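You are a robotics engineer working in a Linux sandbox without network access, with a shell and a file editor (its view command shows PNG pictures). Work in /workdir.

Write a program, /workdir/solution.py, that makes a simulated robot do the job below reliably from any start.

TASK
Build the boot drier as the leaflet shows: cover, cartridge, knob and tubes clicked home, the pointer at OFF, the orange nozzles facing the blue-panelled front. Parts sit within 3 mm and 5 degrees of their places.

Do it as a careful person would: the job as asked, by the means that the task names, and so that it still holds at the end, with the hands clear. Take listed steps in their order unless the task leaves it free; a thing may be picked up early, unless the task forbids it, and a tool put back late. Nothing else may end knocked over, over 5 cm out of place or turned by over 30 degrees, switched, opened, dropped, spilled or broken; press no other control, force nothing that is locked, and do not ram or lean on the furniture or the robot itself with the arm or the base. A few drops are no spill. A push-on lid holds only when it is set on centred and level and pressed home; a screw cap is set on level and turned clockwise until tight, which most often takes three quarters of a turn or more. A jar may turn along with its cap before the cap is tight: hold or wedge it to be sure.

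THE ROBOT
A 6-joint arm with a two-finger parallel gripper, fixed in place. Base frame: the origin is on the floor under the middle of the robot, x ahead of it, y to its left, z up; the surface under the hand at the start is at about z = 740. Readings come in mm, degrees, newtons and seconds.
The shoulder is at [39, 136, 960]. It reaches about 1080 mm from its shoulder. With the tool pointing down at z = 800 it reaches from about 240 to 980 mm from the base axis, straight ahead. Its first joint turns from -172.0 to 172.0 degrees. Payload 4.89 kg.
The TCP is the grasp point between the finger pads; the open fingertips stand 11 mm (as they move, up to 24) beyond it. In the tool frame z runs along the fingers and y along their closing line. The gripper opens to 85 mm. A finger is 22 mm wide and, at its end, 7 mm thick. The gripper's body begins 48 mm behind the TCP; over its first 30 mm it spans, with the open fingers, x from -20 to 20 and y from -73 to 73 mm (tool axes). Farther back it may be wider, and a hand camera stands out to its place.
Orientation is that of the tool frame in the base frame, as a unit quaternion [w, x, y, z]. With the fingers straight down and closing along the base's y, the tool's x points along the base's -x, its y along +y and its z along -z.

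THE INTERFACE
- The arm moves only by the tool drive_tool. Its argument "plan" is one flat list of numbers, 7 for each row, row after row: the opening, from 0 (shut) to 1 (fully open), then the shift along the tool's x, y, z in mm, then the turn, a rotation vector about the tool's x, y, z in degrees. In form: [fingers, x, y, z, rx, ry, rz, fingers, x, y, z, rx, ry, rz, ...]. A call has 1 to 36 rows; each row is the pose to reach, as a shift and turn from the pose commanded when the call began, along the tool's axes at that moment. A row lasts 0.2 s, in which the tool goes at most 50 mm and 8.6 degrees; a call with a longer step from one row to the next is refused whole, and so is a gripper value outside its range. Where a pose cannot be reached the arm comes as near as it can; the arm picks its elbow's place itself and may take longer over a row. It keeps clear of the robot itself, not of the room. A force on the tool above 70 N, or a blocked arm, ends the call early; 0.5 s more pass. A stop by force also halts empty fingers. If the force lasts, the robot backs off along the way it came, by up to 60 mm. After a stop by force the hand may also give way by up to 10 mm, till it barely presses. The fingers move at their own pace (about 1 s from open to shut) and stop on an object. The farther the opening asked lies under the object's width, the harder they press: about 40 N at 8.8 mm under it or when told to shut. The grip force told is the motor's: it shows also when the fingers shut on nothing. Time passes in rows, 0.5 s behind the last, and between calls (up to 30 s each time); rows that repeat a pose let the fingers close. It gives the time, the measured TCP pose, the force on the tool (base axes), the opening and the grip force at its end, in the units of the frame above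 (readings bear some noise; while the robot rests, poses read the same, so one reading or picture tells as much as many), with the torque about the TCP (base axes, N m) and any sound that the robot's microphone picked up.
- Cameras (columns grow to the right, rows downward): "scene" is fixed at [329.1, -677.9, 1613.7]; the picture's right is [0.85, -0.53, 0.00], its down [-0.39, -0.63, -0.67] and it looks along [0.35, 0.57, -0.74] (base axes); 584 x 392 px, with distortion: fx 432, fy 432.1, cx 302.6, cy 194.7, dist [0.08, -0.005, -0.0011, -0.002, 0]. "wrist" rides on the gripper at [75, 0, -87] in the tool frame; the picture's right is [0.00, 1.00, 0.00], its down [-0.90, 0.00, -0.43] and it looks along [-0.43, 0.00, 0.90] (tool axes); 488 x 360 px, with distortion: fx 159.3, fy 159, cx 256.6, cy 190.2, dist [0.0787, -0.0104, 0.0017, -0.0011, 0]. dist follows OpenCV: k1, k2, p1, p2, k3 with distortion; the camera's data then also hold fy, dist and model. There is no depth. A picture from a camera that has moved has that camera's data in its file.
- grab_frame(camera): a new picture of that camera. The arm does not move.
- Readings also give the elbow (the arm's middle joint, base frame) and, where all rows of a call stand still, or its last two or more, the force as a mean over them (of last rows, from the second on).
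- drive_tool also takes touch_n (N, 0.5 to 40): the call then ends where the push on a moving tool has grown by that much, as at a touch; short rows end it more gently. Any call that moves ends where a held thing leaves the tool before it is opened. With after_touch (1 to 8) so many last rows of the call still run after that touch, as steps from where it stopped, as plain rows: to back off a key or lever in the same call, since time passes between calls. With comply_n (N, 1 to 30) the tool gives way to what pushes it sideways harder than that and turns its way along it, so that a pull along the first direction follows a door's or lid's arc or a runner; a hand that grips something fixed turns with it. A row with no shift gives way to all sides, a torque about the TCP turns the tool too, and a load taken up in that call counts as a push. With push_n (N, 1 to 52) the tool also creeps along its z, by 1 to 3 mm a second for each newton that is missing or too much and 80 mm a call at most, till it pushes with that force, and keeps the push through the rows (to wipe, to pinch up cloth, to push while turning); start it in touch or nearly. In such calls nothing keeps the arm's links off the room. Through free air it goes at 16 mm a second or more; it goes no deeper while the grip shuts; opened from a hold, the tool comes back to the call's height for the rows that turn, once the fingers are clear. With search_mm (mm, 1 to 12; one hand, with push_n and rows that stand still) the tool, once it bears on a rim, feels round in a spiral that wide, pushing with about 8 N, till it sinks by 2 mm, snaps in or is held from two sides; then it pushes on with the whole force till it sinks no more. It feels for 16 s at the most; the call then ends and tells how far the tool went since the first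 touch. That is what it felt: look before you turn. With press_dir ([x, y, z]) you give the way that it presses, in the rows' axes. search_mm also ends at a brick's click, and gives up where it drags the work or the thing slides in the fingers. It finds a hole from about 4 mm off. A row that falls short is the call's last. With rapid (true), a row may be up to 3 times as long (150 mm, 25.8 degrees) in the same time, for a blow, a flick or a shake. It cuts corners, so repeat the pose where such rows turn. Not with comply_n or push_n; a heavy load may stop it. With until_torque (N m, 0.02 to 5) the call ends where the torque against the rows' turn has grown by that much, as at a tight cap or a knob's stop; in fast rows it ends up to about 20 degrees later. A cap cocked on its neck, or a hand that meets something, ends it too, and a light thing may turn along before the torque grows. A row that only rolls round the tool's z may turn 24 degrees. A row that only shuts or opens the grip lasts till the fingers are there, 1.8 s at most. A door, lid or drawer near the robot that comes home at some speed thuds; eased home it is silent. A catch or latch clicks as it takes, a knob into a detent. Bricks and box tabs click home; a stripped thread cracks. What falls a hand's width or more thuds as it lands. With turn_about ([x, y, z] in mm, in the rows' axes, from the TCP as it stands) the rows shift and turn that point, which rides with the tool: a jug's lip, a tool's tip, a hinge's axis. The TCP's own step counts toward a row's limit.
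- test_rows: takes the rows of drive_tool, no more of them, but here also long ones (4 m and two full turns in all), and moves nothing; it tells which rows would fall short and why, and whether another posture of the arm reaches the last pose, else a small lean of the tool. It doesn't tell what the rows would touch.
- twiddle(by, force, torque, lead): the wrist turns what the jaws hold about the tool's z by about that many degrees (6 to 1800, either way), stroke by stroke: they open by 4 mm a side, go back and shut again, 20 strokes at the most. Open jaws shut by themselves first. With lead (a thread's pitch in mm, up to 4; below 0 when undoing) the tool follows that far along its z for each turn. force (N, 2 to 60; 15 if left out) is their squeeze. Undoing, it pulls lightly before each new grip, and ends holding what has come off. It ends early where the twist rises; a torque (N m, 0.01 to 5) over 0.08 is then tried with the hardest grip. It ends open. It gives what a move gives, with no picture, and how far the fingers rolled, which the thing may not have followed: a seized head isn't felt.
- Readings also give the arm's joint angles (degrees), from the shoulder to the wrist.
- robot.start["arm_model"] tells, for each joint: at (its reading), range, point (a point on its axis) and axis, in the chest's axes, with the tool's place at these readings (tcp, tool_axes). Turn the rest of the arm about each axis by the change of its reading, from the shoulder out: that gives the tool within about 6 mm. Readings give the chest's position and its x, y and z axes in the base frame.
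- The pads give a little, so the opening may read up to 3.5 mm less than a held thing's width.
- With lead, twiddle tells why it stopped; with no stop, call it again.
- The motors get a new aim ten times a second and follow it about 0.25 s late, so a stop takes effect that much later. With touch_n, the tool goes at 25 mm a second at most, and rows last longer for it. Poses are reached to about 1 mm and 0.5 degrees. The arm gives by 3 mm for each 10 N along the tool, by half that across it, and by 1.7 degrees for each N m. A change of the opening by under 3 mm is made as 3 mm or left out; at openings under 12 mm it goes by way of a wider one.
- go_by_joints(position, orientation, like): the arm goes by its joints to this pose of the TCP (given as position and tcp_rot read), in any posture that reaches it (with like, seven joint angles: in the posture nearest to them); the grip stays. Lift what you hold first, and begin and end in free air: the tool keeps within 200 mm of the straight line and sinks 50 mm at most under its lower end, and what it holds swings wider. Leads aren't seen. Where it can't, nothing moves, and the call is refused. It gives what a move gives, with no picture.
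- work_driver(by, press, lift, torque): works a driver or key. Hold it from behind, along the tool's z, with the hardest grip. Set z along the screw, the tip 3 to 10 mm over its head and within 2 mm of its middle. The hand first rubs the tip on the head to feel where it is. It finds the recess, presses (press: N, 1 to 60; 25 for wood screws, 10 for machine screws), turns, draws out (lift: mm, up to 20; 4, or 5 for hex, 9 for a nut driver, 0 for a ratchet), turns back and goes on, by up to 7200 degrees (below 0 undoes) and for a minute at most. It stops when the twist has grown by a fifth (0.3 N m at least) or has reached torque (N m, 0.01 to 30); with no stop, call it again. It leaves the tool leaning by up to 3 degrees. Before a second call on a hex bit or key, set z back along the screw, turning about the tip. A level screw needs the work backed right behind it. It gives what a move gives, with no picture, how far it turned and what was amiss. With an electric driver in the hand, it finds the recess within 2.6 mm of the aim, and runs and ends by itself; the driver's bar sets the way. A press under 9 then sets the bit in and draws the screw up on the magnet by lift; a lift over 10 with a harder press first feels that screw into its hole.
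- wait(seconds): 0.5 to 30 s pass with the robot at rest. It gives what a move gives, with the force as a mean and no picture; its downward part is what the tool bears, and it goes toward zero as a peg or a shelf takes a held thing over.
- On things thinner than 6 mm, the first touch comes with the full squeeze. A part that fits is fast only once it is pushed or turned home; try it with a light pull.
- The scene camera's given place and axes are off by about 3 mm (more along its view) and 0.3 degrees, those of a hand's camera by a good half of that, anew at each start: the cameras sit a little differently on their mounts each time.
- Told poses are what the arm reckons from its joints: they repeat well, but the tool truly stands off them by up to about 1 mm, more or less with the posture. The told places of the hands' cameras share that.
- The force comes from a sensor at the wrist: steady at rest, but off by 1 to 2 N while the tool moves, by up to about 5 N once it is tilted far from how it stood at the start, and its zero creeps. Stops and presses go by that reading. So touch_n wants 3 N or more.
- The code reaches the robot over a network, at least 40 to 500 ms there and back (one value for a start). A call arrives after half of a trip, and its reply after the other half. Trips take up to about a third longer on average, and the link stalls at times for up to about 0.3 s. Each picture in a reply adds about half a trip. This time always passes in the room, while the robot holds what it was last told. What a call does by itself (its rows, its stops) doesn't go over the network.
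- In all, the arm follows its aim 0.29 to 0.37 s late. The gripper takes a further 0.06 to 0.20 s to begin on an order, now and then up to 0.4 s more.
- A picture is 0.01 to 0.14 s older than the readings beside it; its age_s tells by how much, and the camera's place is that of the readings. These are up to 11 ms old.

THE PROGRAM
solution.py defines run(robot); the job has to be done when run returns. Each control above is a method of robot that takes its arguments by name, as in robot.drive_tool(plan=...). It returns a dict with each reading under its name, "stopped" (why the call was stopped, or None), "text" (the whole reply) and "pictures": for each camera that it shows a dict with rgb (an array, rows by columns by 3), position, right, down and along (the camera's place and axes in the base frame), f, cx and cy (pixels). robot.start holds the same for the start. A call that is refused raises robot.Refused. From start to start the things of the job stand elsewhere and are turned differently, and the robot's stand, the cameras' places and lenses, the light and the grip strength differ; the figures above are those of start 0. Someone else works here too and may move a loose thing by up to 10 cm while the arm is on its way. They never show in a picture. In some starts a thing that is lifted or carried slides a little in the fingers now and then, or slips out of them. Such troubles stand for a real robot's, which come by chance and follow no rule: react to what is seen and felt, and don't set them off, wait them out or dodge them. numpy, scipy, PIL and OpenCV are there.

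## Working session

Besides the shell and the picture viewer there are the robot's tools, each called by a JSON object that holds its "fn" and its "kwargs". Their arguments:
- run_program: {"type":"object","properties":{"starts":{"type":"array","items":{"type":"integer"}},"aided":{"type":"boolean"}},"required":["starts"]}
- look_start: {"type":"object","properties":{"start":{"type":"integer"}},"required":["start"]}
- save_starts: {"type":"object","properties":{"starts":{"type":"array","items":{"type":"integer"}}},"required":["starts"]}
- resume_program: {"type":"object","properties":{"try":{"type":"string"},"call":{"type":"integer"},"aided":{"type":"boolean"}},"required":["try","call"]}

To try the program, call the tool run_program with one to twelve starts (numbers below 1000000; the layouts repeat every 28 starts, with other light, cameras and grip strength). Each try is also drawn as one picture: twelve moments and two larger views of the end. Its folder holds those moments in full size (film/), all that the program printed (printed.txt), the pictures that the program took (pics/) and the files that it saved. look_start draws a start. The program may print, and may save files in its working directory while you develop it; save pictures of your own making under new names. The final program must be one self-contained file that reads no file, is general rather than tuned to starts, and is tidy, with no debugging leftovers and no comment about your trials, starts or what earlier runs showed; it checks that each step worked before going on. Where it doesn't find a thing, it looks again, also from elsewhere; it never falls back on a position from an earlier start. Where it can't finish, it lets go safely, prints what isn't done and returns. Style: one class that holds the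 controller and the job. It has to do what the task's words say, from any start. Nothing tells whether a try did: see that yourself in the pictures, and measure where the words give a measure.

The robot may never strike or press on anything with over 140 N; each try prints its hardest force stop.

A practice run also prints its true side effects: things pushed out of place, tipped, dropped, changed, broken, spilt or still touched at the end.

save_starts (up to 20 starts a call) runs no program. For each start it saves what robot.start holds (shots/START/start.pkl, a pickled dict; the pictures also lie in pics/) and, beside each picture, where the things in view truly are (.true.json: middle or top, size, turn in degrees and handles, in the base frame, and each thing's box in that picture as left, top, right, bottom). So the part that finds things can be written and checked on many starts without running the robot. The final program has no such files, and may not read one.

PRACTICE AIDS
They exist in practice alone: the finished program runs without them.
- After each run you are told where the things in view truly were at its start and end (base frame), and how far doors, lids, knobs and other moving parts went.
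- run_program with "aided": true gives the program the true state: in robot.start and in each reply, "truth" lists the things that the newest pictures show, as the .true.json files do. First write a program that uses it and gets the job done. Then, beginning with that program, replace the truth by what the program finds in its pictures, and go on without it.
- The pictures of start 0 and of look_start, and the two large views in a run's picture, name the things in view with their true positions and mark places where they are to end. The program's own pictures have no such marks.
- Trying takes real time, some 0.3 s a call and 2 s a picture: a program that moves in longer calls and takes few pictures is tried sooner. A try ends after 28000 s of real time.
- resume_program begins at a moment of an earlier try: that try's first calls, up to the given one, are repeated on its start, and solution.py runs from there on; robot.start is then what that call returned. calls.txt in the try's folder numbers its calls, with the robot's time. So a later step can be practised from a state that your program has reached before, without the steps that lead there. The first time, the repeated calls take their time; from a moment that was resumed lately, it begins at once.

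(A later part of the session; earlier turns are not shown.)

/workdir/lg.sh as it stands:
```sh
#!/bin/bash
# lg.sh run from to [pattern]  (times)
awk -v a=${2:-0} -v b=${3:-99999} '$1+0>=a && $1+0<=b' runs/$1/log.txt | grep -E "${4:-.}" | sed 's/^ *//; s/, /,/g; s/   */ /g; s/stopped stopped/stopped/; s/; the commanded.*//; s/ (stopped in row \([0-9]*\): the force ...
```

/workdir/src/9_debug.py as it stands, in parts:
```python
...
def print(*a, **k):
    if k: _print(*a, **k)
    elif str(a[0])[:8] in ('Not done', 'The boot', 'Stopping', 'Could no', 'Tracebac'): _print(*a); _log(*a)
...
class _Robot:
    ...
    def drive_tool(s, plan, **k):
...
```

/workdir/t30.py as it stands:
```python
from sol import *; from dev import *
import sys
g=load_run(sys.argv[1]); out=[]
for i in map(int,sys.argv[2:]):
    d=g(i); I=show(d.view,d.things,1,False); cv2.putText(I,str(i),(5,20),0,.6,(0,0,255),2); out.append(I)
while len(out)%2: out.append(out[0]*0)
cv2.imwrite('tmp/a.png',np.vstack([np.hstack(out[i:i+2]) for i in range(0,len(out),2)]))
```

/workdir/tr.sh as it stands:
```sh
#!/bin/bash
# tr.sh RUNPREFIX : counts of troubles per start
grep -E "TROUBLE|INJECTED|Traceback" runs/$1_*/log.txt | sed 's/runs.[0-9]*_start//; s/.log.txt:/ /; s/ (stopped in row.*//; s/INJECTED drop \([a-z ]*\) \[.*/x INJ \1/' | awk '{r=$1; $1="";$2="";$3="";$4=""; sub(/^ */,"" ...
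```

{"fn": "run_program", "kwargs": {"starts": [17,19,21,24,25,27,11,16,22,14,23,26], "aided": true}}

```text
start 17: the program ran to its end; ended at 1297 s after 494 calls; force stops 0; side effects: none; picture: runs/018_start17/film.png
truly, at the start (base frame, mm): blower unit middle [566.0, -250.0, 783.0], turned -90.0 degrees; orange boot nozzle middle [625.0, 31.0, 788.0], turned -87.0 degrees; orange boot nozzle middle [523.0, -567.0, 788.0], turned -87.0 degrees; yellow glove cap middle [731.0, 146.0, 767.0], turned 160.0 degrees; yellow glove cap middle [713.0, -304.0, 767.0], turned 151.0 degrees; air filter middle [544.0, -488.0, 759.0], turned 122.0 degrees; long tube middle [718.0, 35.0, 822.0], turned -87.0 degrees; long tube middle [615.0, -562.0, 822.0], turned -87.0 degrees; short tube middle [721.0, -38.0, 792.0], turned -87.0 degrees; short tube middle [612.0, -488.0, 792.0], turned -87.0 degrees; blue filter cover middle [515.0, -28.0, 762.0], turned -130.0 degrees; green scent cartridge middle [457.0, -496.0, 771.0], turned -87.0 degrees; timer knob middle [387.0, -499.0, 758.0], turned -87.0 degrees; cover board middle [605.0, -7.0, 752.0], turned -87.0 degrees; blue side brush middle [550.0, 171.0, 773.0], turned -90.0 degrees; side brush board middle [550.0, 215.0, 755.0], turned -90.0 degrees
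truly, at the end (base frame, mm): blower unit middle [565.0, -249.0, 783.0], turned -90.0 degrees; orange boot nozzle middle [600.0, -145.0, 976.0], turned -91.0 degrees; orange boot nozzle middle [598.0, -355.0, 976.0], turned -90.0 degrees; yellow glove cap middle [514.0, -361.0, 904.0], turned 76.0 degrees; yellow glove cap middle [515.0, -137.0, 904.0], turned -120.0 degrees; air filter middle [609.0, -250.0, 817.0], turned 90.0 degrees; long tube middle [617.0, -145.0, 880.0], turned -103.0 degrees; long tube middle [615.0, -355.0, 880.0], turned -77.0 degrees; short tube middle [515.0, -137.0, 850.0], turned -23.0 degrees; short tube middle [513.0, -361.0, 850.0], turned 72.0 degrees; blue filter cover middle [609.0, -250.0, 820.0], turned -90.0 degrees; green scent cartridge middle [520.0, -213.0, 829.0], turned -70.0 degrees; timer knob middle [519.0, -285.0, 816.0], turned -91.0 degrees; cover board middle [605.0, -9.0, 752.0], turned -87.0 degrees
The boot drier is built.

start 19: the program ran to its end; ended at 1387 s after 492 calls; force stops 0; side effects: none; picture: runs/018_start19/film.png
truly, at the start (base frame, mm): blower unit middle [599.0, 47.0, 783.0], turned -97.0 degrees; orange boot nozzle middle [720.0, 363.0, 788.0], turned -94.0 degrees; orange boot nozzle middle [697.0, -282.0, 788.0], turned -98.0 degrees; yellow glove cap middle [784.0, 100.0, 767.0], turned 46.0 degrees; yellow glove cap middle [913.0, -245.0, 767.0], turned 118.0 degrees; air filter middle [808.0, -88.0, 751.0], turned -100.0 degrees; long tube middle [812.0, 357.0, 822.0], turned -94.0 degrees; long tube middle [789.0, -294.0, 822.0], turned -98.0 degrees; short tube middle [807.0, 283.0, 792.0], turned -94.0 degrees; short tube middle [798.0,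 -221.0, 792.0], turned -98.0 degrees; blue filter cover middle [595.0, 334.0, 762.0], turned -94.0 degrees; green scent cartridge middle [658.0, -190.0, 763.0], turned 8.0 degrees; timer knob middle [575.0, -191.0, 758.0], turned -98.0 degrees; filter board middle [679.0, -242.0, 752.0], turned -98.0 degrees
truly, at the end (base frame, mm): blower unit middle [598.0, 47.0, 783.0], turned -97.0 degrees; orange boot nozzle middle [645.0, 146.0, 976.0], turned -96.0 degrees; orange boot nozzle middle [619.0, -62.0, 976.0], turned -98.0 degrees; yellow glove cap middle [561.0, 163.0, 904.0], turned -158.0 degrees; yellow glove cap middle [534.0, -58.0, 904.0], turned 95.0 degrees; air filter middle [641.0, 42.0, 817.0], turned -97.0 degrees; long tube middle [661.0, 145.0, 880.0], turned 26.0 degrees; long tube middle [636.0, -64.0, 880.0], turned -85.0 degrees; short tube middle [561.0, 164.0, 850.0], turned -156.0 degrees; short tube middle [534.0, -59.0, 850.0], turned -51.0 degrees; blue filter cover middle [642.0, 41.0, 820.0], turned -97.0 degrees; green scent cartridge middle [557.0, 88.0, 829.0], turned 69.0 degrees; timer knob middle [548.0, 16.0, 816.0], turned -97.0 degrees
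The boot drier is built.

start 21: the program ran to its end; ended at 1049 s after 430 calls; force stops 0; side effects: none; picture: runs/018_start21/film.png
truly, at the start (base frame, mm): blower unit middle [581.0, -191.0, 783.0], turned -95.0 degrees; orange boot nozzle middle [597.0, 111.0, 788.0], turned -94.0 degrees; orange boot nozzle middle [638.0, -532.0, 788.0], turned -88.0 degrees; yellow glove cap middle [733.0, -61.0, 767.0], turned 85.0 degrees; yellow glove cap middle [737.0, -166.0, 767.0], turned -97.0 degrees; air filter middle [426.0, -359.0, 751.0], turned 71.0 degrees; long tube middle [689.0, 105.0, 822.0], turned -94.0 degrees; long tube middle [730.0, -529.0, 822.0], turned -88.0 degrees; short tube middle [684.0, 31.0, 792.0], turned -94.0 degrees; short tube middle [728.0, -455.0, 792.0], turned -88.0 degrees; blue filter cover middle [472.0, 82.0, 762.0], turned -94.0 degrees; green scent cartridge middle [586.0, -456.0, 763.0], turned -115.0 degrees; timer knob middle [503.0, -462.0, 758.0], turned -88.0 degrees
truly, at the end (base frame, mm): blower unit middle [581.0, -191.0, 783.0], turned -95.0 degrees; orange boot nozzle middle [625.0, -90.0, 976.0], turned -95.0 degrees; orange boot nozzle middle [606.0, -299.0, 976.0], turned -95.0 degrees; yellow glove cap middle [540.0, -75.0, 904.0], turned -129.0 degrees; yellow glove cap middle [521.0, -298.0, 904.0], turned 108.0 degrees; air filter middle [625.0, -196.0, 817.0], turned 85.0 degrees; long tube middle [641.0, -91.0, 880.0], turned -123.0 degrees; long tube middle [623.0, -300.0, 880.0], turned -78.0 degrees; short tube middle [540.0, -75.0, 850.0], turned -70.0 degrees; short tube middle [521.0, -299.0, 850.0], turned -95.0 degrees; blue filter cover middle [625.0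, -195.0, 820.0], turned -95.0 degrees; green scent cartridge middle [538.0, -151.0, 830.0], turned 130.0 degrees; timer knob middle [533.0, -223.0, 816.0], turned -95.0 degrees; cover board middle [571.0, 75.0, 752.0], turned -94.0 degrees
The boot drier is built.

start 24: the program ran to its end; ended at 797 s after 305 calls; force stops 1, the hardest at 70 N; side effects: none; picture: runs/018_start24/film.png
truly, at the start (base frame, mm): blower unit middle [566.0, -250.0, 783.0], turned -90.0 degrees; orange boot nozzle middle [562.0, 50.0, 788.0], turned -94.0 degrees; orange boot nozzle middle [633.0, -539.0, 788.0], turned -90.0 degrees; yellow glove cap middle [705.0, -131.0, 767.0], turned -146.0 degrees; yellow glove cap middle [743.0, -599.0, 767.0], turned -175.0 degrees; air filter middle [368.0, -484.0, 751.0], turned -10.0 degrees; long tube middle [654.0, 45.0, 822.0], turned -94.0 degrees; long tube middle [725.0, -539.0, 822.0], turned -90.0 degrees; short tube middle [649.0, -29.0, 792.0], turned -94.0 degrees; short tube middle [725.0, -465.0, 792.0], turned -90.0 degrees; blue filter cover middle [420.0, 28.0, 762.0], turned 77.0 degrees; green scent cartridge middle [564.0, -480.0, 763.0], turned 138.0 degrees; timer knob middle [500.0, -465.0, 758.0], turned -90.0 degrees; filter board middle [610.0, -502.0, 752.0], turned -90.0 degrees; handle board middle [510.0, -730.0, 813.0], turned 0.0 degrees
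truly, at the end (base frame, mm): blower unit middle [566.0, -250.0, 783.0], turned -90.0 degrees; orange boot nozzle middle [600.0, -145.0, 976.0], turned -90.0 degrees; orange boot nozzle middle [600.0, -355.0, 976.0], turned -89.0 degrees; yellow glove cap middle [515.0, -138.0, 904.0], turned 124.0 degrees; yellow glove cap middle [515.0, -362.0, 904.0], turned -74.0 degrees; air filter middle [610.0, -250.0, 817.0], turned 90.0 degrees; long tube middle [617.0, -145.0, 880.0], turned -120.0 degrees; long tube middle [617.0, -355.0, 880.0], turned -93.0 degrees; short tube middle [515.0, -138.0, 850.0], turned -37.0 degrees; short tube middle [515.0, -362.0, 850.0], turned -102.0 degrees; blue filter cover middle [610.0, -250.0, 820.0], turned 90.0 degrees; green scent cartridge middle [520.0, -214.0, 829.0], turned 113.0 degrees; timer knob middle [520.0, -286.0, 816.0], turned -92.0 degrees; cover board middle [537.0, 15.0, 752.0], turned -94.0 degrees
The boot drier is built.

start 25: the program ran to its end; ended at 1626 s after 638 calls; force stops 0; side effects: none; picture: runs/018_start25/film.png
truly, at the start (base frame, mm): blower unit middle [526.0, -107.0, 783.0], turned 176.0 degrees; orange boot nozzle middle [616.0, 129.0, 788.0], turned -89.0 degrees; orange boot nozzle middle [578.0, -471.0, 788.0], turned -98.0 degrees; yellow glove cap middle [745.0, 243.0, 767.0], turned -94.0 degrees; yellow glove cap middle [740.0, -43.0, 767.0], turned 11.0 degrees; air filter middle [419.0, -459.0, 759.0], turned -159.0 degrees; long tube middle [708.0, 130.0, 822.0], turned -89.0 degrees; long tube middle [669.0, -485.0, 822.0], turned -98.0 degrees; short tube middle [709.0, 56.0, 792.0], turned -89.0 degrees; short tube middle [680.0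, -412.0, 792.0], turned -98.0 degrees; blue filter cover middle [483.0, 71.0, 762.0], turned 42.0 degrees; green scent cartridge middle [527.0, -389.0, 771.0], turned -98.0 degrees; timer knob middle [441.0, -381.0, 758.0], turned 116.0 degrees; filter board middle [561.0, -431.0, 752.0], turned -98.0 degrees; handle board middle [560.0, -630.0, 813.0], turned 0.0 degrees; long green panel middle [560.0, -670.0, 769.0], turned 0.0 degrees
truly, at the end (base frame, mm): blower unit middle [523.0, -108.0, 783.0], turned 175.0 degrees; orange boot nozzle middle [499.0, 52.0, 766.0], turned 112.0 degrees; orange boot nozzle middle [578.0, -471.0, 788.0], turned -98.0 degrees; yellow glove cap middle [745.0, 243.0, 767.0], turned -94.0 degrees; yellow glove cap middle [740.0, -43.0, 767.0], turned 11.0 degrees; air filter middle [519.0, -152.0, 817.0], turned 175.0 degrees; long tube middle [623.0, -169.0, 880.0], turned -125.0 degrees; long tube middle [414.0, -150.0, 880.0], turned -98.0 degrees; short tube middle [709.0, 54.0, 792.0], turned -89.0 degrees; short tube middle [680.0, -412.0, 792.0], turned -98.0 degrees; blue filter cover middle [519.0, -152.0, 820.0], turned -5.0 degrees; green scent cartridge middle [563.0, -66.0, 829.0], turned -74.0 degrees; timer knob middle [491.0, -59.0, 816.0], turned 173.0 degrees; cover board middle [593.0, 90.0, 752.0], turned -90.0 degrees; blue side brush middle [600.0, 271.0, 773.0], turned -90.0 degrees
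Stopping: the nozzle could not be fitted
Not done: nozzle, nozzle, short tube, short tube, cap, cap

start 27: the program ran to its end; ended at 719 s after 300 calls; force stops 0; side effects: none; picture: runs/018_start27/film.png
truly, at the start (base frame, mm): blower unit middle [491.0, -155.0, 783.0], turned -2.0 degrees; orange boot nozzle middle [637.0, 92.0, 788.0], turned -98.0 degrees; orange boot nozzle middle [540.0, -418.0, 788.0], turned -85.0 degrees; yellow glove cap middle [724.0, -259.0, 767.0], turned -153.0 degrees; yellow glove cap middle [711.0, -470.0, 767.0], turned -175.0 degrees; air filter middle [501.0, -537.0, 751.0], turned 145.0 degrees; long tube middle [728.0, 79.0, 822.0], turned -98.0 degrees; long tube middle [632.0, -410.0, 822.0], turned -85.0 degrees; short tube middle [717.0, 5.0, 792.0], turned -98.0 degrees; short tube middle [626.0, -336.0, 792.0], turned -85.0 degrees; blue filter cover middle [520.0, 54.0, 762.0], turned 147.0 degrees; green scent cartridge middle [471.0, -350.0, 771.0], turned -85.0 degrees; timer knob middle [404.0, -343.0, 758.0], turned -4.0 degrees; blue side brush middle [550.0, 221.0, 773.0], turned -90.0 degrees; blue side brush middle [550.0, 309.0, 773.0], turned -90.0 degrees; side brush board middle [550.0, 265.0, 755.0], turned -90.0 degrees
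truly, at the end (base frame, mm): blower unit middle [491.0, -155.0, 783.0], turned -2.0 degrees; orange boot nozzle middle [388.0, -117.0, 976.0], turned -2.0 degrees; orange boot nozzle middle [597.0, -125.0, 976.0], turned -1.0 degrees; yellow glove cap middle [377.0, -201.0, 904.0], turned 128.0 degrees; yellow glove cap middle [601.0, -210.0, 904.0], turned -178.0 degrees; air filter middle [492.0, -111.0, 817.0], turned 178.0 degrees; long tube middle [388.0, -100.0, 880.0], turned -135.0 degrees; long tube middle [598.0, -108.0, 880.0], turned -65.0 degrees; short tube middle [601.0, -210.0, 850.0], turned -67.0 degrees; short tube middle [377.0, -202.0, 850.0], turned -84.0 degrees; blue filter cover middle [493.0, -111.0, 820.0], turned -2.0 degrees; green scent cartridge middle [453.0, -199.0, 829.0], turned -74.0 degrees; timer knob middle [525.0, -202.0, 816.0], turned -4.0 degrees; cover board middle [609.0, 58.0, 752.0], turned -98.0 degrees
The boot drier is built.

start 11: the program ran to its end; ended at 894 s after 317 calls; force stops 0; side effects: none; picture: runs/018_start11/film.png
truly, at the start (base frame, mm): blower unit middle [500.0, -247.0, 783.0], turned 92.0 degrees; orange boot nozzle middle [605.0, 62.0, 788.0], turned -92.0 degrees; orange boot nozzle middle [641.0, -554.0, 788.0], turned -89.0 degrees; yellow glove cap middle [658.0, -280.0, 767.0], turned -51.0 degrees; yellow glove cap middle [857.0, -592.0, 767.0], turned -115.0 degrees; air filter middle [292.0, -391.0, 751.0], turned -120.0 degrees; long tube middle [697.0, 59.0, 822.0], turned -92.0 degrees; long tube middle [733.0, -552.0, 822.0], turned -89.0 degrees; short tube middle [695.0, -15.0, 792.0], turned -92.0 degrees; short tube middle [731.0,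 -478.0, 792.0], turned -89.0 degrees; blue filter cover middle [482.0, 28.0, 762.0], turned -92.0 degrees; green scent cartridge middle [583.0, -464.0, 763.0], turned -95.0 degrees; timer knob middle [506.0, -483.0, 758.0], turned -89.0 degrees; blue side brush middle [550.0, 171.0, 773.0], turned -90.0 degrees; cover board middle [581.0, 25.0, 752.0], turned -92.0 degrees; blue side brush middle [550.0, 259.0, 773.0], turned -90.0 degrees
truly, at the end (base frame, mm): blower unit middle [500.0, -247.0, 783.0], turned 91.0 degrees; orange boot nozzle middle [462.0, -143.0, 976.0], turned 91.0 degrees; orange boot nozzle middle [468.0, -352.0, 976.0], turned 91.0 degrees; yellow glove cap middle [553.0, -357.0, 904.0], turned -67.0 degrees; yellow glove cap middle [547.0, -134.0, 904.0], turned -64.0 degrees; air filter middle [455.0, -248.0, 817.0], turned -89.0 degrees; long tube middle [445.0, -143.0, 880.0], turned -120.0 degrees; long tube middle [451.0, -353.0, 880.0], turned -89.0 degrees; short tube middle [547.0, -133.0, 850.0], turned -95.0 degrees; short tube middle [553.0, -357.0, 850.0], turned -108.0 degrees; blue filter cover middle [455.0, -248.0, 820.0], turned -88.0 degrees; green scent cartridge middle [546.0, -281.0, 829.0], turned 30.0 degrees; timer knob middle [544.0, -210.0, 816.0], turned 93.0 degrees; cover board middle [581.0, 25.0, 752.0], turned -92.0 degrees
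The boot drier is built.

start 16: the program ran to its end; ended at 838 s after 318 calls; force stops 0; side effects: none; picture: runs/018_start16/film.png
truly, at the start (base frame, mm): blower unit middle [576.0, -205.0, 783.0], turned 6.0 degrees; orange boot nozzle middle [633.0, 39.0, 788.0], turned -90.0 degrees; orange boot nozzle middle [623.0, -495.0, 788.0], turned -71.0 degrees; yellow glove cap middle [752.0, 139.0, 767.0], turned 163.0 degrees; yellow glove cap middle [839.0, -551.0, 767.0], turned -36.0 degrees; air filter middle [563.0, -639.0, 751.0], turned -155.0 degrees; long tube middle [725.0, 39.0, 822.0], turned -90.0 degrees; long tube middle [711.0, -465.0, 822.0], turned -71.0 degrees; short tube middle [725.0, -35.0, 792.0], turned -90.0 degrees; short tube middle [686.0, -395.0, 792.0], turned -71.0 degrees; blue filter cover middle [510.0, 2.0, 762.0], turned -90.0 degrees; green scent cartridge middle [555.0, -431.0, 763.0], turned -14.0 degrees; timer knob middle [495.0, -466.0, 758.0], turned 127.0 degrees; cover board middle [610.0, 2.0, 752.0], turned -90.0 degrees; blue side brush middle [550.0, 171.0, 773.0], turned -90.0 degrees; leaflet middle [879.0, -250.0, 873.0], turned -90.0 degrees
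truly, at the end (base frame, mm): blower unit middle [576.0, -205.0, 783.0], turned 6.0 degrees; orange boot nozzle middle [468.0, -183.0, 976.0], turned 7.0 degrees; orange boot nozzle middle [676.0, -159.0, 976.0], turned 8.0 degrees; yellow glove cap middle [693.0, -243.0, 904.0], turned 125.0 degrees; yellow glove cap middle [470.0, -268.0, 904.0], turned 16.0 degrees; air filter middle [570.0, -162.0, 817.0], turned -173.0 degrees; long tube middle [466.0, -166.0, 880.0], turned -125.0 degrees; long tube middle [674.0, -143.0, 880.0], turned -48.0 degrees; short tube middle [693.0, -243.0, 850.0], turned -145.0 degrees; short tube middle [470.0, -268.0, 850.0], turned -83.0 degrees; blue filter cover middle [571.0, -161.0, 820.0], turned -174.0 degrees; green scent cartridge middle [545.0, -255.0, 829.0], turned -129.0 degrees; timer knob middle [617.0, -247.0, 816.0], turned 8.0 degrees; cover board middle [610.0, 1.0, 752.0], turned -90.0 degrees; blue side brush middle [550.0, 171.0, 773.0], turned -90.0 degrees
The boot drier is built.

start 22: the program ran to its end; ended at 955 s after 370 calls; force stops 0; side effects: none; picture: runs/018_start22/film.png
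truly, at the start (base frame, mm): blower unit middle [526.0, 525.0, 783.0], turned -41.0 degrees; orange boot nozzle middle [307.0, 770.0, 788.0], turned -44.0 degrees; orange boot nozzle middle [758.0, 349.0, 788.0], turned -45.0 degrees; yellow glove cap middle [260.0, 515.0, 767.0], turned 31.0 degrees; yellow glove cap middle [618.0, 640.0, 767.0], turned 123.0 degrees; air filter middle [623.0, 144.0, 751.0], turned 14.0 degrees; long tube middle [372.0, 836.0, 822.0], turned -44.0 degrees; long tube middle [823.0, 414.0, 822.0], turned -45.0 degrees; short tube middle [425.0, 784.0, 792.0], turned -44.0 degrees; short tube middle [771.0, 467.0, 792.0], turned -45.0 degrees; blue filter cover middle [254.0, 667.0, 762.0], turned 175.0 degrees; green scent cartridge middle [651.0, 347.0, 763.0], turned 172.0 degrees; timer knob middle [612.0, 308.0, 758.0], turned -45.0 degrees; cover board middle [318.0, 728.0, 752.0], turned -44.0 degrees
truly, at the end (base frame, mm): blower unit middle [524.0, 524.0, 783.0], turned -40.0 degrees; orange boot nozzle middle [466.0, 617.0, 976.0], turned -39.0 degrees; orange boot nozzle middle [627.0, 482.0, 976.0], turned -40.0 degrees; yellow glove cap middle [406.0, 557.0, 904.0], turned -48.0 degrees; yellow glove cap middle [577.0, 413.0, 904.0], turned 160.0 degrees; air filter middle [553.0, 558.0, 817.0], turned 140.0 degrees; long tube middle [477.0, 631.0, 880.0], turned -53.0 degrees; long tube middle [637.0, 496.0, 880.0], turned -39.0 degrees; short tube middle [406.0, 557.0, 850.0], turned -17.0 degrees; short tube middle [577.0, 413.0, 850.0], turned -41.0 degrees; blue filter cover middle [553.0, 558.0, 820.0], turned 140.0 degrees; green scent cartridge middle [467.0, 512.0, 829.0], turned -173.0 degrees;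 timer knob middle [522.0, 466.0, 816.0], turned -39.0 degrees
The boot drier is built.

start 14: the program ran to its end; ended at 1574 s after 617 calls; force stops 1, the hardest at 70 N; side effects: none; picture: runs/018_start14/film.png
truly, at the start (base frame, mm): blower unit middle [453.0, -277.0, 783.0], turned -17.0 degrees; orange boot nozzle middle [563.0, 21.0, 788.0], turned -91.0 degrees; orange boot nozzle middle [564.0, -595.0, 788.0], turned -92.0 degrees; yellow glove cap middle [691.0, -168.0, 767.0], turned 166.0 degrees; yellow glove cap middle [801.0, -549.0, 767.0], turned 44.0 degrees; air filter middle [627.0, -688.0, 751.0], turned 147.0 degrees; long tube middle [656.0, 20.0, 822.0], turned -91.0 degrees; long tube middle [656.0, -598.0, 822.0], turned -92.0 degrees; short tube middle [655.0, -54.0, 792.0], turned -91.0 degrees; short tube middle [659.0, -524.0, 792.0], turned -92.0 degrees; blue filter cover middle [453.0, 4.0, 762.0], turned -42.0 degrees; green scent cartridge middle [504.0, -519.0, 771.0], turned -92.0 degrees; timer knob middle [434.0, -516.0, 758.0], turned -92.0 degrees; blue side brush middle [550.0, 121.0, 773.0], turned -90.0 degrees; blue side brush middle [550.0, 209.0, 773.0], turned -90.0 degrees; side brush board middle [550.0, 165.0, 755.0], turned -90.0 degrees
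truly, at the end (base frame, mm): blower unit middle [453.0, -277.0, 783.0], turned -17.0 degrees; orange boot nozzle middle [633.0, 58.0, 769.0], turned -94.0 degrees; orange boot nozzle middle [564.0, -595.0, 788.0], turned -92.0 degrees; yellow glove cap middle [691.0, -168.0, 767.0], turned 166.0 degrees; yellow glove cap middle [293.0, -478.0, 767.0], turned 13.0 degrees; air filter middle [466.0, -234.0, 817.0], turned 163.0 degrees; long tube middle [367.0, -198.0, 880.0], turned -133.0 degrees; long tube middle [568.0, -258.0, 880.0], turned -81.0 degrees; short tube middle [655.0, -53.0, 792.0], turned -91.0 degrees; short tube middle [659.0, -524.0, 792.0], turned -92.0 degrees; blue filter cover middle [466.0, -234.0, 820.0], turned -17.0 degrees; green scent cartridge middle [406.0, -310.0, 829.0], turned -91.0 degrees; timer knob middle [475.0, -331.0, 816.0], turned -16.0 degrees; blue side brush middle [550.0, 121.0, 773.0], turned -89.0 degrees; blue side brush middle [550.0, 209.0, 773.0], turned -90.0 degrees; side brush board middle [550.0, 165.0, 755.0], turned -90.0 degrees
Stopping: the nozzle could not be fitted
Not done: nozzle, nozzle, short tube, short tube, cap, cap

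start 23: the program ran to its end; ended at 848 s after 331 calls; force stops 1, the hardest at 70 N; side effects: none; picture: runs/018_start23/film.png
truly, at the start (base frame, mm): blower unit middle [473.0, -346.0, 783.0], turned -87.0 degrees; orange boot nozzle middle [554.0, -60.0, 788.0], turned -91.0 degrees; orange boot nozzle middle [609.0, -645.0, 788.0], turned -83.0 degrees; yellow glove cap middle [660.0, -414.0, 767.0], turned -137.0 degrees; yellow glove cap middle [591.0, -553.0, 775.0], turned 12.0 degrees; air filter middle [423.0, -689.0, 756.0], turned 43.0 degrees; long tube middle [647.0, -62.0, 822.0], turned -91.0 degrees; long tube middle [701.0, -634.0, 822.0], turned -83.0 degrees; short tube middle [645.0, -136.0, 792.0], turned -91.0 degrees; short tube middle [692.0, -561.0, 792.0], turned -83.0 degrees; blue filter cover middle [431.0, -95.0, 762.0], turned -91.0 degrees; green scent cartridge middle [539.0, -579.0, 771.0], turned -83.0 degrees; timer knob middle [450.0, -584.0, 758.0], turned -137.0 degrees; blue side brush middle [550.0, 71.0, 773.0], turned -90.0 degrees; cover board middle [531.0, -97.0, 752.0], turned -91.0 degrees; blue side brush middle [550.0, 159.0, 773.0], turned -90.0 degrees
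truly, at the end (base frame, mm): blower unit middle [473.0, -345.0, 783.0], turned -86.0 degrees; orange boot nozzle middle [499.0, -238.0, 976.0], turned -85.0 degrees; orange boot nozzle middle [515.0, -447.0, 976.0], turned -86.0 degrees; yellow glove cap middle [414.0, -237.0, 904.0], turned 2.0 degrees; yellow glove cap middle [431.0, -460.0, 904.0], turned 157.0 degrees; air filter middle [517.0, -342.0, 817.0], turned 94.0 degrees; long tube middle [516.0, -236.0, 880.0], turned -118.0 degrees; long tube middle [532.0, -446.0, 880.0], turned -84.0 degrees; short tube middle [414.0, -237.0, 850.0], turned -159.0 degrees; short tube middle [431.0, -460.0, 850.0], turned -86.0 degrees; blue filter cover middle [517.0, -341.0, 820.0], turned -86.0 degrees; green scent cartridge middle [425.0, -312.0, 829.0], turned -75.0 degrees; timer knob middle [430.0, -384.0, 816.0], turned -85.0 degrees; cover board middle [531.0, -97.0, 752.0], turned -91.0 degrees
The boot drier is built.

start 26: the program ran to its end; ended at 1330 s after 525 calls; force stops 0; side effects: none; picture: runs/018_start26/film.png
truly, at the start (base frame, mm): blower unit middle [557.0, -208.0, 783.0], turned 7.0 degrees; orange boot nozzle middle [560.0, 68.0, 788.0], turned -88.0 degrees; orange boot nozzle middle [601.0, -558.0, 788.0], turned -82.0 degrees; yellow glove cap middle [786.0, 143.0, 767.0], turned 118.0 degrees; yellow glove cap middle [347.0, -245.0, 767.0], turned 180.0 degrees; air filter middle [597.0, -447.0, 758.0], turned 35.0 degrees; long tube middle [652.0, 71.0, 822.0], turned -88.0 degrees; long tube middle [692.0, -546.0, 822.0], turned -82.0 degrees; short tube middle [655.0, -3.0, 792.0], turned -88.0 degrees; short tube middle [682.0, -472.0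, 792.0], turned -82.0 degrees; blue filter cover middle [439.0, 28.0, 762.0], turned -88.0 degrees; green scent cartridge middle [528.0, -494.0, 771.0], turned -82.0 degrees; timer knob middle [451.0, -495.0, 758.0], turned 50.0 degrees; filter board middle [573.0, -525.0, 752.0], turned -82.0 degrees; handle board middle [510.0, -730.0, 813.0], turned 0.0 degrees; long green panel middle [510.0, -770.0, 769.0], turned 0.0 degrees
truly, at the end (base frame, mm): blower unit middle [557.0, -208.0, 783.0], turned 7.0 degrees; orange boot nozzle middle [568.0, -91.0, 759.0], turned -114.0 degrees; orange boot nozzle middle [601.0, -559.0, 788.0], turned -82.0 degrees; yellow glove cap middle [786.0, 143.0, 767.0], turned 118.0 degrees; yellow glove cap middle [347.0, -245.0, 767.0], turned 180.0 degrees; air filter middle [552.0, -164.0, 817.0], turned 7.0 degrees; long tube middle [447.0, -170.0, 880.0], turned -128.0 degrees; long tube middle [655.0, -145.0, 880.0], turned -48.0 degrees; short tube middle [655.0, -3.0, 792.0], turned -88.0 degrees; short tube middle [682.0, -472.0, 792.0], turned -82.0 degrees; blue filter cover middle [552.0, -164.0, 820.0], turned -173.0 degrees; green scent cartridge middle [527.0, -258.0, 829.0], turned -59.0 degrees; timer knob middle [598.0, -249.0, 816.0], turned 7.0 degrees; cover board middle [539.0, 31.0, 752.0], turned -88.0 degrees; blue side brush middle [550.0, 171.0, 773.0], turned -90.0 degrees; blue side brush middle [550.0, 259.0, 773.0], turned -90.0 degrees
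Stopping: the nozzle could not be fitted
Not done: nozzle, nozzle, short tube, short tube, cap, cap
```

```bash
cd /workdir && ./tr.sh 018; for s in 25 14 26; do echo == $s; t=$(grep -n "INJECTED drop nozzle\|nozzle slipped" runs/018_start$s/log.txt | head -1 | awk -F: '{print $2+0}'); W=170 ./lg.sh 018_start$s $t 9999 'INJ|TROUBLE|study|stock|plan|inspect' | head -14; done
```

```text
14: 1x nozzle slipped out of fingers; 3x fingers did not close on nozzle; 12x there is no room to take nozzle; 
16: 1x INJ filter; 1x filter slipped out of fingers; 
17: 1x INJ knob; 1x knob slipped out of fingers; 2x short tube slipped out of fingers; 1x fingers did not close on cap; 
19: 1x INJ cover; 1x cover slipped out of fingers; 2x INJ long tube; 2x long tube slipped out of fingers; 3x long tube is not where it was; 
21: 1x INJ cover; 1x cover slipped out of fingers; 2x knob slipped out of fingers; 1x INJ knob; 1x knob is not where it was; 
22: 1x INJ cap; 1x cap slipped out of fingers; 1x nozzle is not where it was; 
23: 1x INJ long tube; 1x long tube slipped out of fingers; 
25: 1x INJ long tube; 1x INJ nozzle; 1x nozzle slipped out of fingers; 12x fingers did not close on nozzle; 3x there is no room to take nozzle; 
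26: 1x INJ nozzle; 1x nozzle slipped out of fingers; 15x there is no room to take nozzle; 
27: 1x INJ filter; 1x fingers did not close on cover; 
== 25
402.0 c167 INJECTED drop nozzle [632.0,127.0,1052.0]
408.2 c169 TROUBLE the nozzle slipped out of the fingers
424.3 c180 stock p34 [('nozzle',[488.0,46.0,766.0],88,'err [0.5,-1.6,-0.2] yaw 2.3 tilt 88.5/89')]
458.5 c192 study p37 nozzle best 0.75 moved [-0.0,0.3,1.7] err [0.5,-1.3,1.5] yaw 3.5 tilt 88.3/89
458.5 c192 plan nozzle tcp [15.2,-35.0,61.8] w32 lean 11 effort 3 joints [-6.0,18.0,140.0,-10.0,-4.0,129.0] STOPOVER 2.2s
479.3 c196 inspect p38 nozzle [0.73,0.41,0.62,0.31,0.23,0.29,0.79] moved [-0.8,0.1,0.3] err [-0.3,-1.3,1.9] yaw 3.8 tilt 88.4/89
490.2 c201 TROUBLE the fingers did not close on the nozzle
509.6 c213 stock p41 [('nozzle',[489.0,47.0,768.0],88,'err [-0.5,-0.6,1.7] yaw 3.1 tilt 88.2/89')]
543.7 c225 study p44 nozzle best 0.73 moved [0.4,-0.3,0.2] err [-0.1,-0.9,2.0] yaw 4.1 tilt 88.4/89
543.7 c225 plan nozzle tcp [15.2,-35.0,61.8] w32 lean 10 effort 2 joints [-5.0,18.0,140.0,-9.0,-5.0,-54.0] STOPOVER 2.7s
562.5 c228 inspect p45 nozzle [0.69,0.38,0.59,0.26,0.25,0.28,0.77] moved [-0.8,-0.2,-0.0] err [-1.0,-1.2,1.9] yaw -6.7 tilt 90.2/89
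573.5 c233 TROUBLE the fingers did not close on the nozzle
592.0 c245 stock p48 [('nozzle',[489.0,48.0,767.0],88,'err [-0.1,-0.4,1.2] yaw 1.2 tilt 88.4/89')]
625.1 c257 study p51 nozzle best 0.72 moved [0.6,-0.2,0.6] err [0.5,-0.7,1.7] yaw 7.7 tilt 87.5/89
== 14
466.6 c191 TROUBLE the nozzle slipped out of the fingers
482.4 c202 stock p38 [('nozzle',[631.0,57.0,770.0],106,'err [-0.6,-0.9,1.2] yaw -1.8 tilt 106.2/105')]
518.1 c214 study p41 nozzle best 0.64 moved [-0.4,-0.1,-0.8] err [-1.0,-1.1,0.4] yaw -1.7 tilt 106.6/105
518.1 c214 plan nozzle tcp [-14.7,-38.7,63.1] w32 lean 29 effort 5 joints [2.0,40.0,91.0,16.0,-24.0,-57.0] STOPOVER 1.7s
545.6 c218 inspect p42 nozzle [0.58,0.26,0.28,0.29,0.19,0.16,0.44] moved [-0.2,-0.8,0.4] err [-1.2,-1.8,0.7] yaw -1.4 tilt 106.5/105
556.6 c223 TROUBLE the fingers did not close on the nozzle
575.3 c235 stock p45 []
602.1 c253 stock p53 [('nozzle',[623.0,57.0,768.0],90,'err [-8.6,-1.3,-0.6] yaw 16.3 tilt 90.0/106')]
646.9 c264 study p56 nozzle best 0.67 moved [8.4,0.9,0.9] err [-0.3,-0.4,0.3] yaw -2.5 tilt 107.0/106
646.9 c264 plan nozzle tcp [-15.2,-35.0,61.8] w32 lean 36 effort 8 joints [6.0,40.0,98.0,9.0,-35.0,124.0] STOPOVER 1.8s
676.9 c269 inspect p57 nozzle [0.65,0.33,0.35,0.28,0.22,0.21,0.58] moved [-1.2,-0.1,-0.0] err [-1.5,-0.5,0.3] yaw -1.7 tilt 107.0/106
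687.5 c274 TROUBLE the fingers did not close on the nozzle
709.1 c287 stock p60 [('nozzle',[633.0,58.0,769.0],102,'err [0.9,-1.1,-0.6] yaw 1.1 tilt 102.2/106')]
743.5 c299 study p63 nozzle best 0.64 moved [-1.0,-0.4,1.0] err [-0.1,-1.5,0.4] yaw -2.6 tilt 107.3/106
== 26
392.7 c162 INJECTED drop nozzle [578.0,68.0,1052.0]
398.7 c164 TROUBLE the nozzle slipped out of the fingers
414.6 c175 stock p34 [('nozzle',[568.0,-91.0,762.0],90,'err [0.1,0.3,2.5] yaw -27.6 tilt 90.0/90')]
447.6 c187 study p37 nozzle best 0.74 moved [0.3,-1.0,-1.6] err [0.4,-0.7,0.9] yaw 3.6 tilt 89.4/90
447.6 c187 TROUBLE there is no room to take the nozzle
476.6 c199 stock p40 [('nozzle',[568.0,-91.0,759.0],88,'err [0.1,-0.3,0.4] yaw 12.9 tilt 87.6/90')]
508.8 c211 study p43 nozzle best 0.73 moved [0.0,-0.2,1.4] err [0.2,-0.5,1.8] yaw -0.9 tilt 89.9/90
508.8 c211 TROUBLE there is no room to take the nozzle
540.3 c223 stock p46 [('nozzle',[568.0,-91.0,759.0],88,'err [0.2,-0.5,-0.1] yaw 10.5 tilt 87.8/90')]
572.2 c235 study p49 nozzle best 0.71 moved [0.1,-0.1,1.2] err [0.3,-0.6,1.1] yaw 3.3 tilt 89.4/90
572.2 c235 TROUBLE there is no room to take the nozzle
602.2 c247 stock p52 [('nozzle',[568.0,-91.0,760.0],90,'err [0.1,-0.4,0.6] yaw -1.3 tilt 90.0/90')]
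633.8 c259 study p55 nozzle best 0.72 moved [0.1,-0.3,0.5] err [0.2,-0.7,1.0] yaw -9.0 tilt 90.7/90
633.8 c259 TROUBLE there is no room to take the nozzle
```

```bash
cd /workdir && sed -n 196,203p runs/018_start25/calls.txt | cut -c1-260; W=170 ./lg.sh 018_start25 479 491;  W=170 ./lg.sh 018_start14 545 557; python3 t30.py 018_start25 37 38 && cp tmp/a.png tmp/b.png && python3 t30.py 018_start26 36 37 && python3 -c "
import cv2,numpy as np
cv2.imwrite('tmp/a.png',np.vstack([cv2.imread('tmp/b.png'),cv2.imread('tmp/a.png')]))"
```

```text
196 479.4 s grab_frame
197 481.9 s drive_tool
198 484.7 s drive_tool
199 486.6 s drive_tool
200 488.3 s drive_tool
201 490.2 s drive_tool
202 492.5 s drive_tool
203 496.4 s drive_tool
479.3 c196 inspect p38 nozzle [0.73,0.41,0.62,0.31,0.23,0.29,0.79] moved [-0.8,0.1,0.3] err [-0.3,-1.3,1.9] yaw 3.8 tilt 88.4/89
490.2 c201 TROUBLE the fingers did not close on the nozzle
490.2 c201 STEP 6 nozzle 2
545.6 c218 inspect p42 nozzle [0.58,0.26,0.28,0.29,0.19,0.16,0.44] moved [-0.2,-0.8,0.4] err [-1.2,-1.8,0.7] yaw -1.4 tilt 106.5/105
556.6 c223 TROUBLE the fingers did not close on the nozzle
556.6 c223 STEP 6 nozzle 2
```

View /workdir/tmp/a.png

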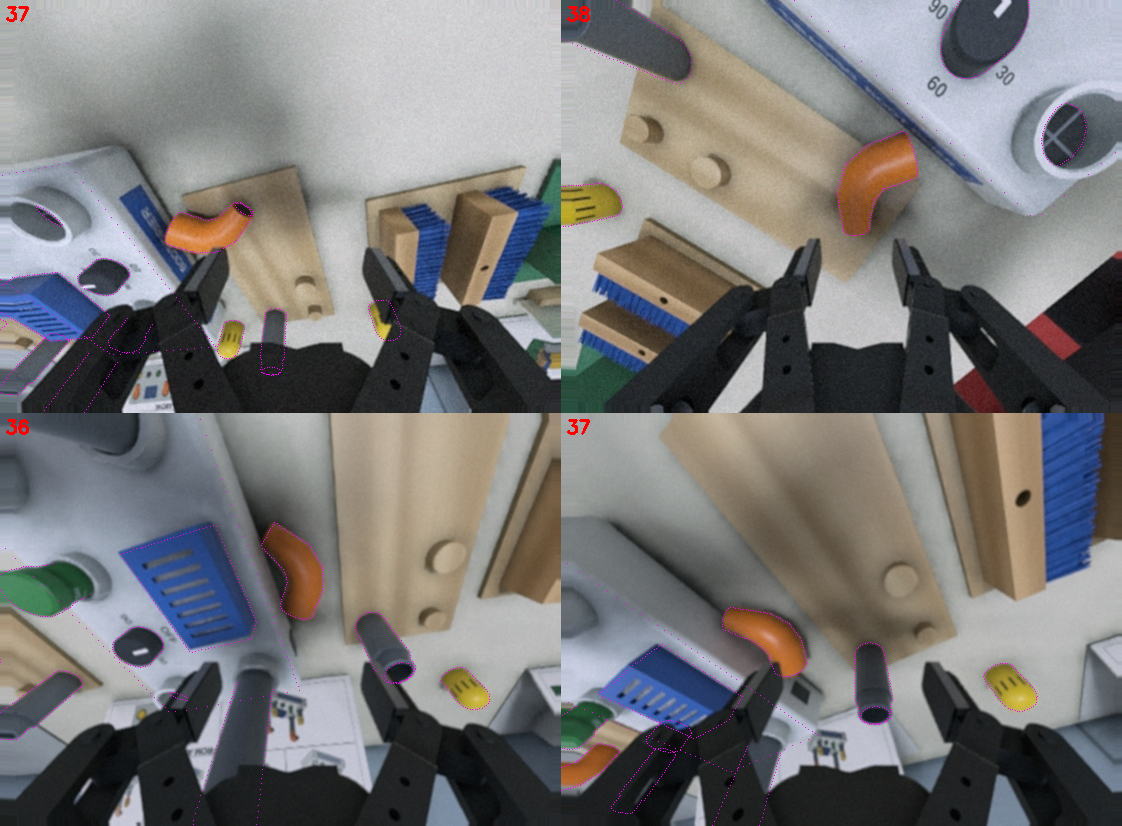

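```bash
cd /workdir && cat > solution.py <<'E'
def run(robot):
    s=robot.start; print('start',s['width'],s['position'],s['gripper_force'],s['wrist_force'])
    for dx in (0,-8,-8,24,8):
        robot.drive_tool(plan=[.62,0,0,0,0,0,0]*3)
        r=robot.drive_tool(plan=[.62,dx,0,0,0,0,0]*3,touch_n=8)
        r=robot.drive_tool(plan=[0,0,0,0,0,0,0]*3); print(dx,r['width'],r['position'],r['wrist_force'])
E
```

```text
(no output)
```

{"fn": "resume_program", "kwargs": {"try": "018_start25", "call": 199, "aided": true}}

```text
start 25: the program ran to its end; ended at 512 s after 15 calls; force stops 0; side effects: wj head long0 is still touched; picture: runs/019_start25/film.png
truly, at the start (base frame, mm): blower unit middle [526.0, -107.0, 783.0], turned 176.0 degrees; orange boot nozzle middle [616.0, 129.0, 788.0], turned -89.0 degrees; orange boot nozzle middle [578.0, -471.0, 788.0], turned -98.0 degrees; yellow glove cap middle [745.0, 243.0, 767.0], turned -94.0 degrees; yellow glove cap middle [740.0, -43.0, 767.0], turned 11.0 degrees; air filter middle [419.0, -459.0, 759.0], turned -159.0 degrees; long tube middle [708.0, 130.0, 822.0], turned -89.0 degrees; long tube middle [669.0, -485.0, 822.0], turned -98.0 degrees; short tube middle [709.0, 56.0, 792.0], turned -89.0 degrees; short tube middle [680.0, -412.0, 792.0], turned -98.0 degrees; blue filter cover middle [483.0, 71.0, 762.0], turned 42.0 degrees; green scent cartridge middle [527.0, -389.0, 771.0], turned -98.0 degrees; timer knob middle [441.0, -381.0, 758.0], turned 116.0 degrees; filter board middle [561.0, -431.0, 752.0], turned -98.0 degrees; handle board middle [560.0, -630.0, 813.0], turned 0.0 degrees; long green panel middle [560.0, -670.0, 769.0], turned 0.0 degrees
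truly, at the end (base frame, mm): blower unit middle [523.0, -108.0, 783.0], turned 175.0 degrees; orange boot nozzle middle [493.0, 44.0, 768.0], turned 98.0 degrees; orange boot nozzle middle [578.0, -471.0, 788.0], turned -98.0 degrees; yellow glove cap middle [745.0, 243.0, 767.0], turned -94.0 degrees; yellow glove cap middle [740.0, -43.0, 767.0], turned 11.0 degrees; air filter middle [519.0, -152.0, 817.0], turned 175.0 degrees; long tube middle [623.0, -169.0, 880.0], turned -125.0 degrees; long tube middle [414.0, -150.0, 880.0], turned -98.0 degrees; short tube middle [709.0, 54.0, 792.0], turned -89.0 degrees; short tube middle [680.0, -412.0, 792.0], turned -98.0 degrees; blue filter cover middle [519.0, -152.0, 820.0], turned -5.0 degrees; green scent cartridge middle [563.0, -66.0, 829.0], turned -74.0 degrees; timer knob middle [491.0, -59.0, 816.0], turned 173.0 degrees; cover board middle [593.0, 90.0, 752.0], turned -90.0 degrees; blue side brush middle [600.0, 271.0, 773.0], turned -90.0 degrees; side brush board middle [600.0, 315.0, 755.0], turned -90.0 degrees
start 37.7 [485.1, 75.4, 781.0] 41.6 [1.7, -0.6, 0.6]
0 37.7 [484.9, 75.4, 780.9] [0.7, -0.4, 0.2]
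-8 34.9 [480.4, 82.1, 779.2] [1.6, -0.7, 0.2]
-8 32.3 [476.2, 88.9, 778.1] [1.2, -1.5, 0.5]
24 39.6 [489.5, 68.8, 781.7] [1.0, -0.1, -0.6]
8 40.5 [493.1, 62.2, 783.1] [1.0, -0.3, 0.0]
```

```bash
cd /workdir && W=200; export W; for s in 19 21; do echo == $s; ./lg.sh 018_start$s 0 9999 'INJ|TROUBLE|study|stock|STOPOVER|GIVE' | tail -n +2 | cut -c1-200; done
```

```text
== 19
167.9 c57 INJECTED drop cover [594.0,333.0,894.0]
173.8 c59 TROUBLE the cover slipped out of the fingers
187.3 c67 stock p18 [('cover',[593.0,332.0,762.0],0,'err [-1.1,-0.6,0.4] yaw 179.8 tilt 0.0/0')]
222.9 c78 study p21 cover best 0.88 moved [-0.1,0.2,-0.1] err [-1.2,-0.4,0.3] yaw -0.2 tilt 0.0/0
430.8 c155 INJECTED drop long tube [662.0,143.0,1080.0]
437.4 c157 TROUBLE the long tube slipped out of the fingers
449.6 c164 stock p35 [('long tube',[803.0,157.0,759.0],90,'err [-0.2,-0.8,0.3] yaw 0.1 tilt 90.0/90')]
480.9 c175 study p38 long tube best 0.41 moved [0.0,0.0,0.0] err [-0.2,-0.8,0.3] yaw 0.1 tilt 90.0/90
480.9 c175 TROUBLE the long tube is not where it was
500.4 c182 stock p41 [('long tube',[802.0,157.0,759.0],90,'err [-0.7,-0.6,0.3] yaw -180.0 tilt 90.0/90')]
531.7 c193 study p44 long tube best 0.41 moved [0.0,0.0,0.0] err [-0.7,-0.6,0.3] yaw -180.0 tilt 90.0/90
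531.7 c193 TROUBLE the long tube is not where it was
554.0 c200 stock p47 [('long tube',[802.0,157.0,759.0],90,'err [-0.7,-0.6,0.3] yaw 0.1 tilt 90.0/90')]
584.8 c211 study p50 long tube best 0.42 moved [0.3,0.1,0.0] err [-0.3,-0.5,0.3] yaw 179.9 tilt 90.0/90
584.8 c211 plan long tube tcp [0.0,12.5,12.0] w38 lean 0 effort 3 joints [3.0,43.0,88.0,-0.0,-0.0,-10.0] STOPOVER 6.4s
677.4 c240 study p56 long tube best 0.62 moved [-0.8,-0.2,-0.1] err [-0.9,-0.5,0.3] yaw -0.2 tilt 90.0/90
719.0 c251 INJECTED drop long tube [664.0,137.0,1111.0]
724.9 c253 TROUBLE the long tube slipped out of the fingers
740.1 c260 stock p60 [('long tube',[741.0,-155.0,759.0],90,'err [-0.9,-0.4,0.3] yaw 0.3 tilt 90.0/90')]
775.1 c271 study p63 long tube best 0.52 moved [0.2,-0.2,-0.0] err [-0.7,-0.6,0.2] yaw -179.7 tilt 90.0/90
775.1 c271 plan long tube tcp [6.3,10.8,119.0] w38 lean 0 effort 8 joints [-24.0,38.0,97.0,0.0,-0.0,9.0] STOPOVER 6.8s
844.5 c289 TROUBLE the long tube is not where it was
855.7 c296 stock p69 [('long tube',[415.0,355.0,759.0],90,'err [-0.8,-0.8,0.3] yaw -180.0 tilt 90.0/90')]
889.3 c307 study p72 long tube best 0.59 moved [-0.2,0.4,-0.0] err [-1.0,-0.5,0.2] yaw -0.1 tilt 90.0/90
== 21
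151.6 c61 INJECTED drop cover [470.0,82.0,888.0]
157.0 c63 TROUBLE the cover slipped out of the fingers
168.2 c71 stock p19 [('cover',[470.0,82.0,762.0],0,'err [-0.3,-1.2,0.2] yaw -0.3 tilt 0.0/0')]
202.0 c82 study p22 cover best 0.95 moved [-0.1,0.1,0.0] err [-0.4,-1.1,0.2] yaw 179.7 tilt 0.0/0
352.1 c137 TROUBLE the knob slipped out of the fingers
359.0 c143 stock p32 [('knob',[549.0,-396.0,750.0],0,'err [-0.5,-0.3,-0.4] yaw -0.8 tilt 0.0/0')]
389.9 c154 study p35 knob best 0.78 moved [-0.2,0.2,-0.1] err [-0.7,-0.1,-0.5] yaw -0.6 tilt 0.0/0
427.1 c165 INJECTED drop knob [535.0,-235.0,1017.0]
433.7 c167 TROUBLE the knob slipped out of the fingers
443.0 c174 stock p39 [('knob',[587.0,-402.0,885.0],92,'err [46.2,-146.7,68.9] yaw -82.8 tilt 91.8/0')]
453.9 c180 study p42 knob best 0.13 moved [0.0,0.0,0.0] err [46.2,-146.7,68.9] yaw -82.8 tilt 91.8/0
453.9 c180 TROUBLE the knob is not where it was
467.7 c187 stock p45 []
497.0 c205 stock p53 [('knob',[540.0,-256.0,816.0],107,'err [-1.4,-1.2,-0.4] yaw -176.4 tilt 107.3/0')]
530.5 c217 study p56 knob best 0.77 moved [0.4,0.2,-0.1] err [-1.0,-1.0,-0.4] yaw -0.2 tilt 0.0/0
```

```bash
cd /workdir && W=170; export W; for s in 16 17 22 23 27; do echo == $s; ./lg.sh 018_start$s 0 9999 'INJ|TROUBLE|study|stock|GIVE' | tail -n +2 | grep -v "slipped"; done
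```

```text
== 16
102.4 c37 INJECTED drop filter [563.0,-639.0,888.0]
120.3 c47 stock p15 [('filter',[561.0,-638.0,751.0],0,'err [-0.9,-0.4,0.4] yaw -180.0 tilt 0.0/0')]
146.4 c55 study p18 filter best 0.75 moved [-0.0,0.1,-0.1] err [-0.9,-0.3,0.3] yaw 0.0 tilt 0.0/0
== 17
229.9 c94 INJECTED drop knob [388.0,-499.0,1015.0]
245.5 c103 stock p24 [('knob',[388.0,-501.0,758.0],0,'err [1.4,-0.8,-0.1] yaw 0.5 tilt 0.0/0')]
274.7 c114 study p27 knob best 0.86 moved [0.0,0.4,-0.1] err [1.4,-0.4,-0.1] yaw 0.6 tilt 0.0/0
653.9 c273 stock p51 [('short tube',[590.0,-519.0,767.0],90,'err [1.4,-1.8,0.4] yaw -0.2 tilt 90.0/90')]
691.5 c284 study p54 short tube best 0.64 moved [-0.1,-0.0,-0.0] err [1.4,-1.8,0.4] yaw -0.2 tilt 90.0/90
784.6 c312 study p60 short tube best 0.71 moved [-0.0,-0.2,0.1] err [1.7,-0.5,0.4] yaw -0.3 tilt 90.0/90
844.8 c335 stock p64 [('short tube',[300.0,-215.0,759.0],90,'err [1.2,-1.0,0.4] yaw -179.8 tilt 90.0/90')]
884.0 c347 study p67 short tube best 0.75 moved [-0.4,0.1,0.0] err [0.8,-0.9,0.5] yaw -179.9 tilt 90.0/90
1002.7 c380 study p73 short tube best 0.73 moved [0.1,-0.6,-0.0] err [1.0,-1.0,0.4] yaw -89.7 tilt 90.0/90
1119.0 c421 TROUBLE the fingers did not close on the cap
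1142.7 c432 stock p82 [('cap',[718.0,-235.0,768.0],0,'err [0.8,-0.2,1.0] yaw 141.1 tilt 0.0/0')]
1172.9 c444 study p85 cap best 0.8 moved [0.0,0.0,-0.0] err [0.8,-0.2,1.0] yaw 44.4 tilt 0.0/0
== 22
343.8 c138 INJECTED drop cap [619.0,642.0,893.0]
356.8 c147 stock p30 [('cap',[678.0,583.0,761.0],90,'err [1.2,-0.1,-0.0] yaw -0.6 tilt 90.0/90')]
527.5 c206 TROUBLE the nozzle is not where it was
545.3 c218 stock p43 [('nozzle',[308.0,769.0,789.0],0,'err [1.0,-0.5,0.6] yaw -0.3 tilt 0.0/0')]
581.5 c230 study p46 nozzle best 0.62 moved [0.3,0.1,0.0] err [1.3,-0.4,0.6] yaw -1.0 tilt 0.0/0
888.9 c343 study p65 cap best 0.79 moved [-0.2,0.3,0.0] err [0.9,-0.0,-0.1] yaw 179.4 tilt 90.0/90
== 23
344.8 c144 INJECTED drop long tube [554.0,-436.0,1179.0]
372.8 c157 stock p31 [('long tube',[655.0,-532.0,811.0],30,'err [1.4,0.7,-1.3] yaw -96.1 tilt 30.5/31')]
403.3 c169 study p34 long tube best 0.72 moved [-0.7,0.6,2.2] err [0.7,1.4,0.9] yaw -98.8 tilt 30.7/31
== 27
113.4 c43 INJECTED drop filter [491.0,-111.0,841.0]
142.6 c58 TROUBLE the fingers did not close on the cover
151.1 c65 stock p18 [('cover',[565.0,63.0,763.0],0,'err [-1.6,0.5,0.6] yaw -179.4 tilt 0.0/0')]
183.7 c76 study p21 cover best 0.93 moved [0.1,0.2,0.1] err [-1.5,0.8,0.7] yaw -179.6 tilt 0.0/0
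```

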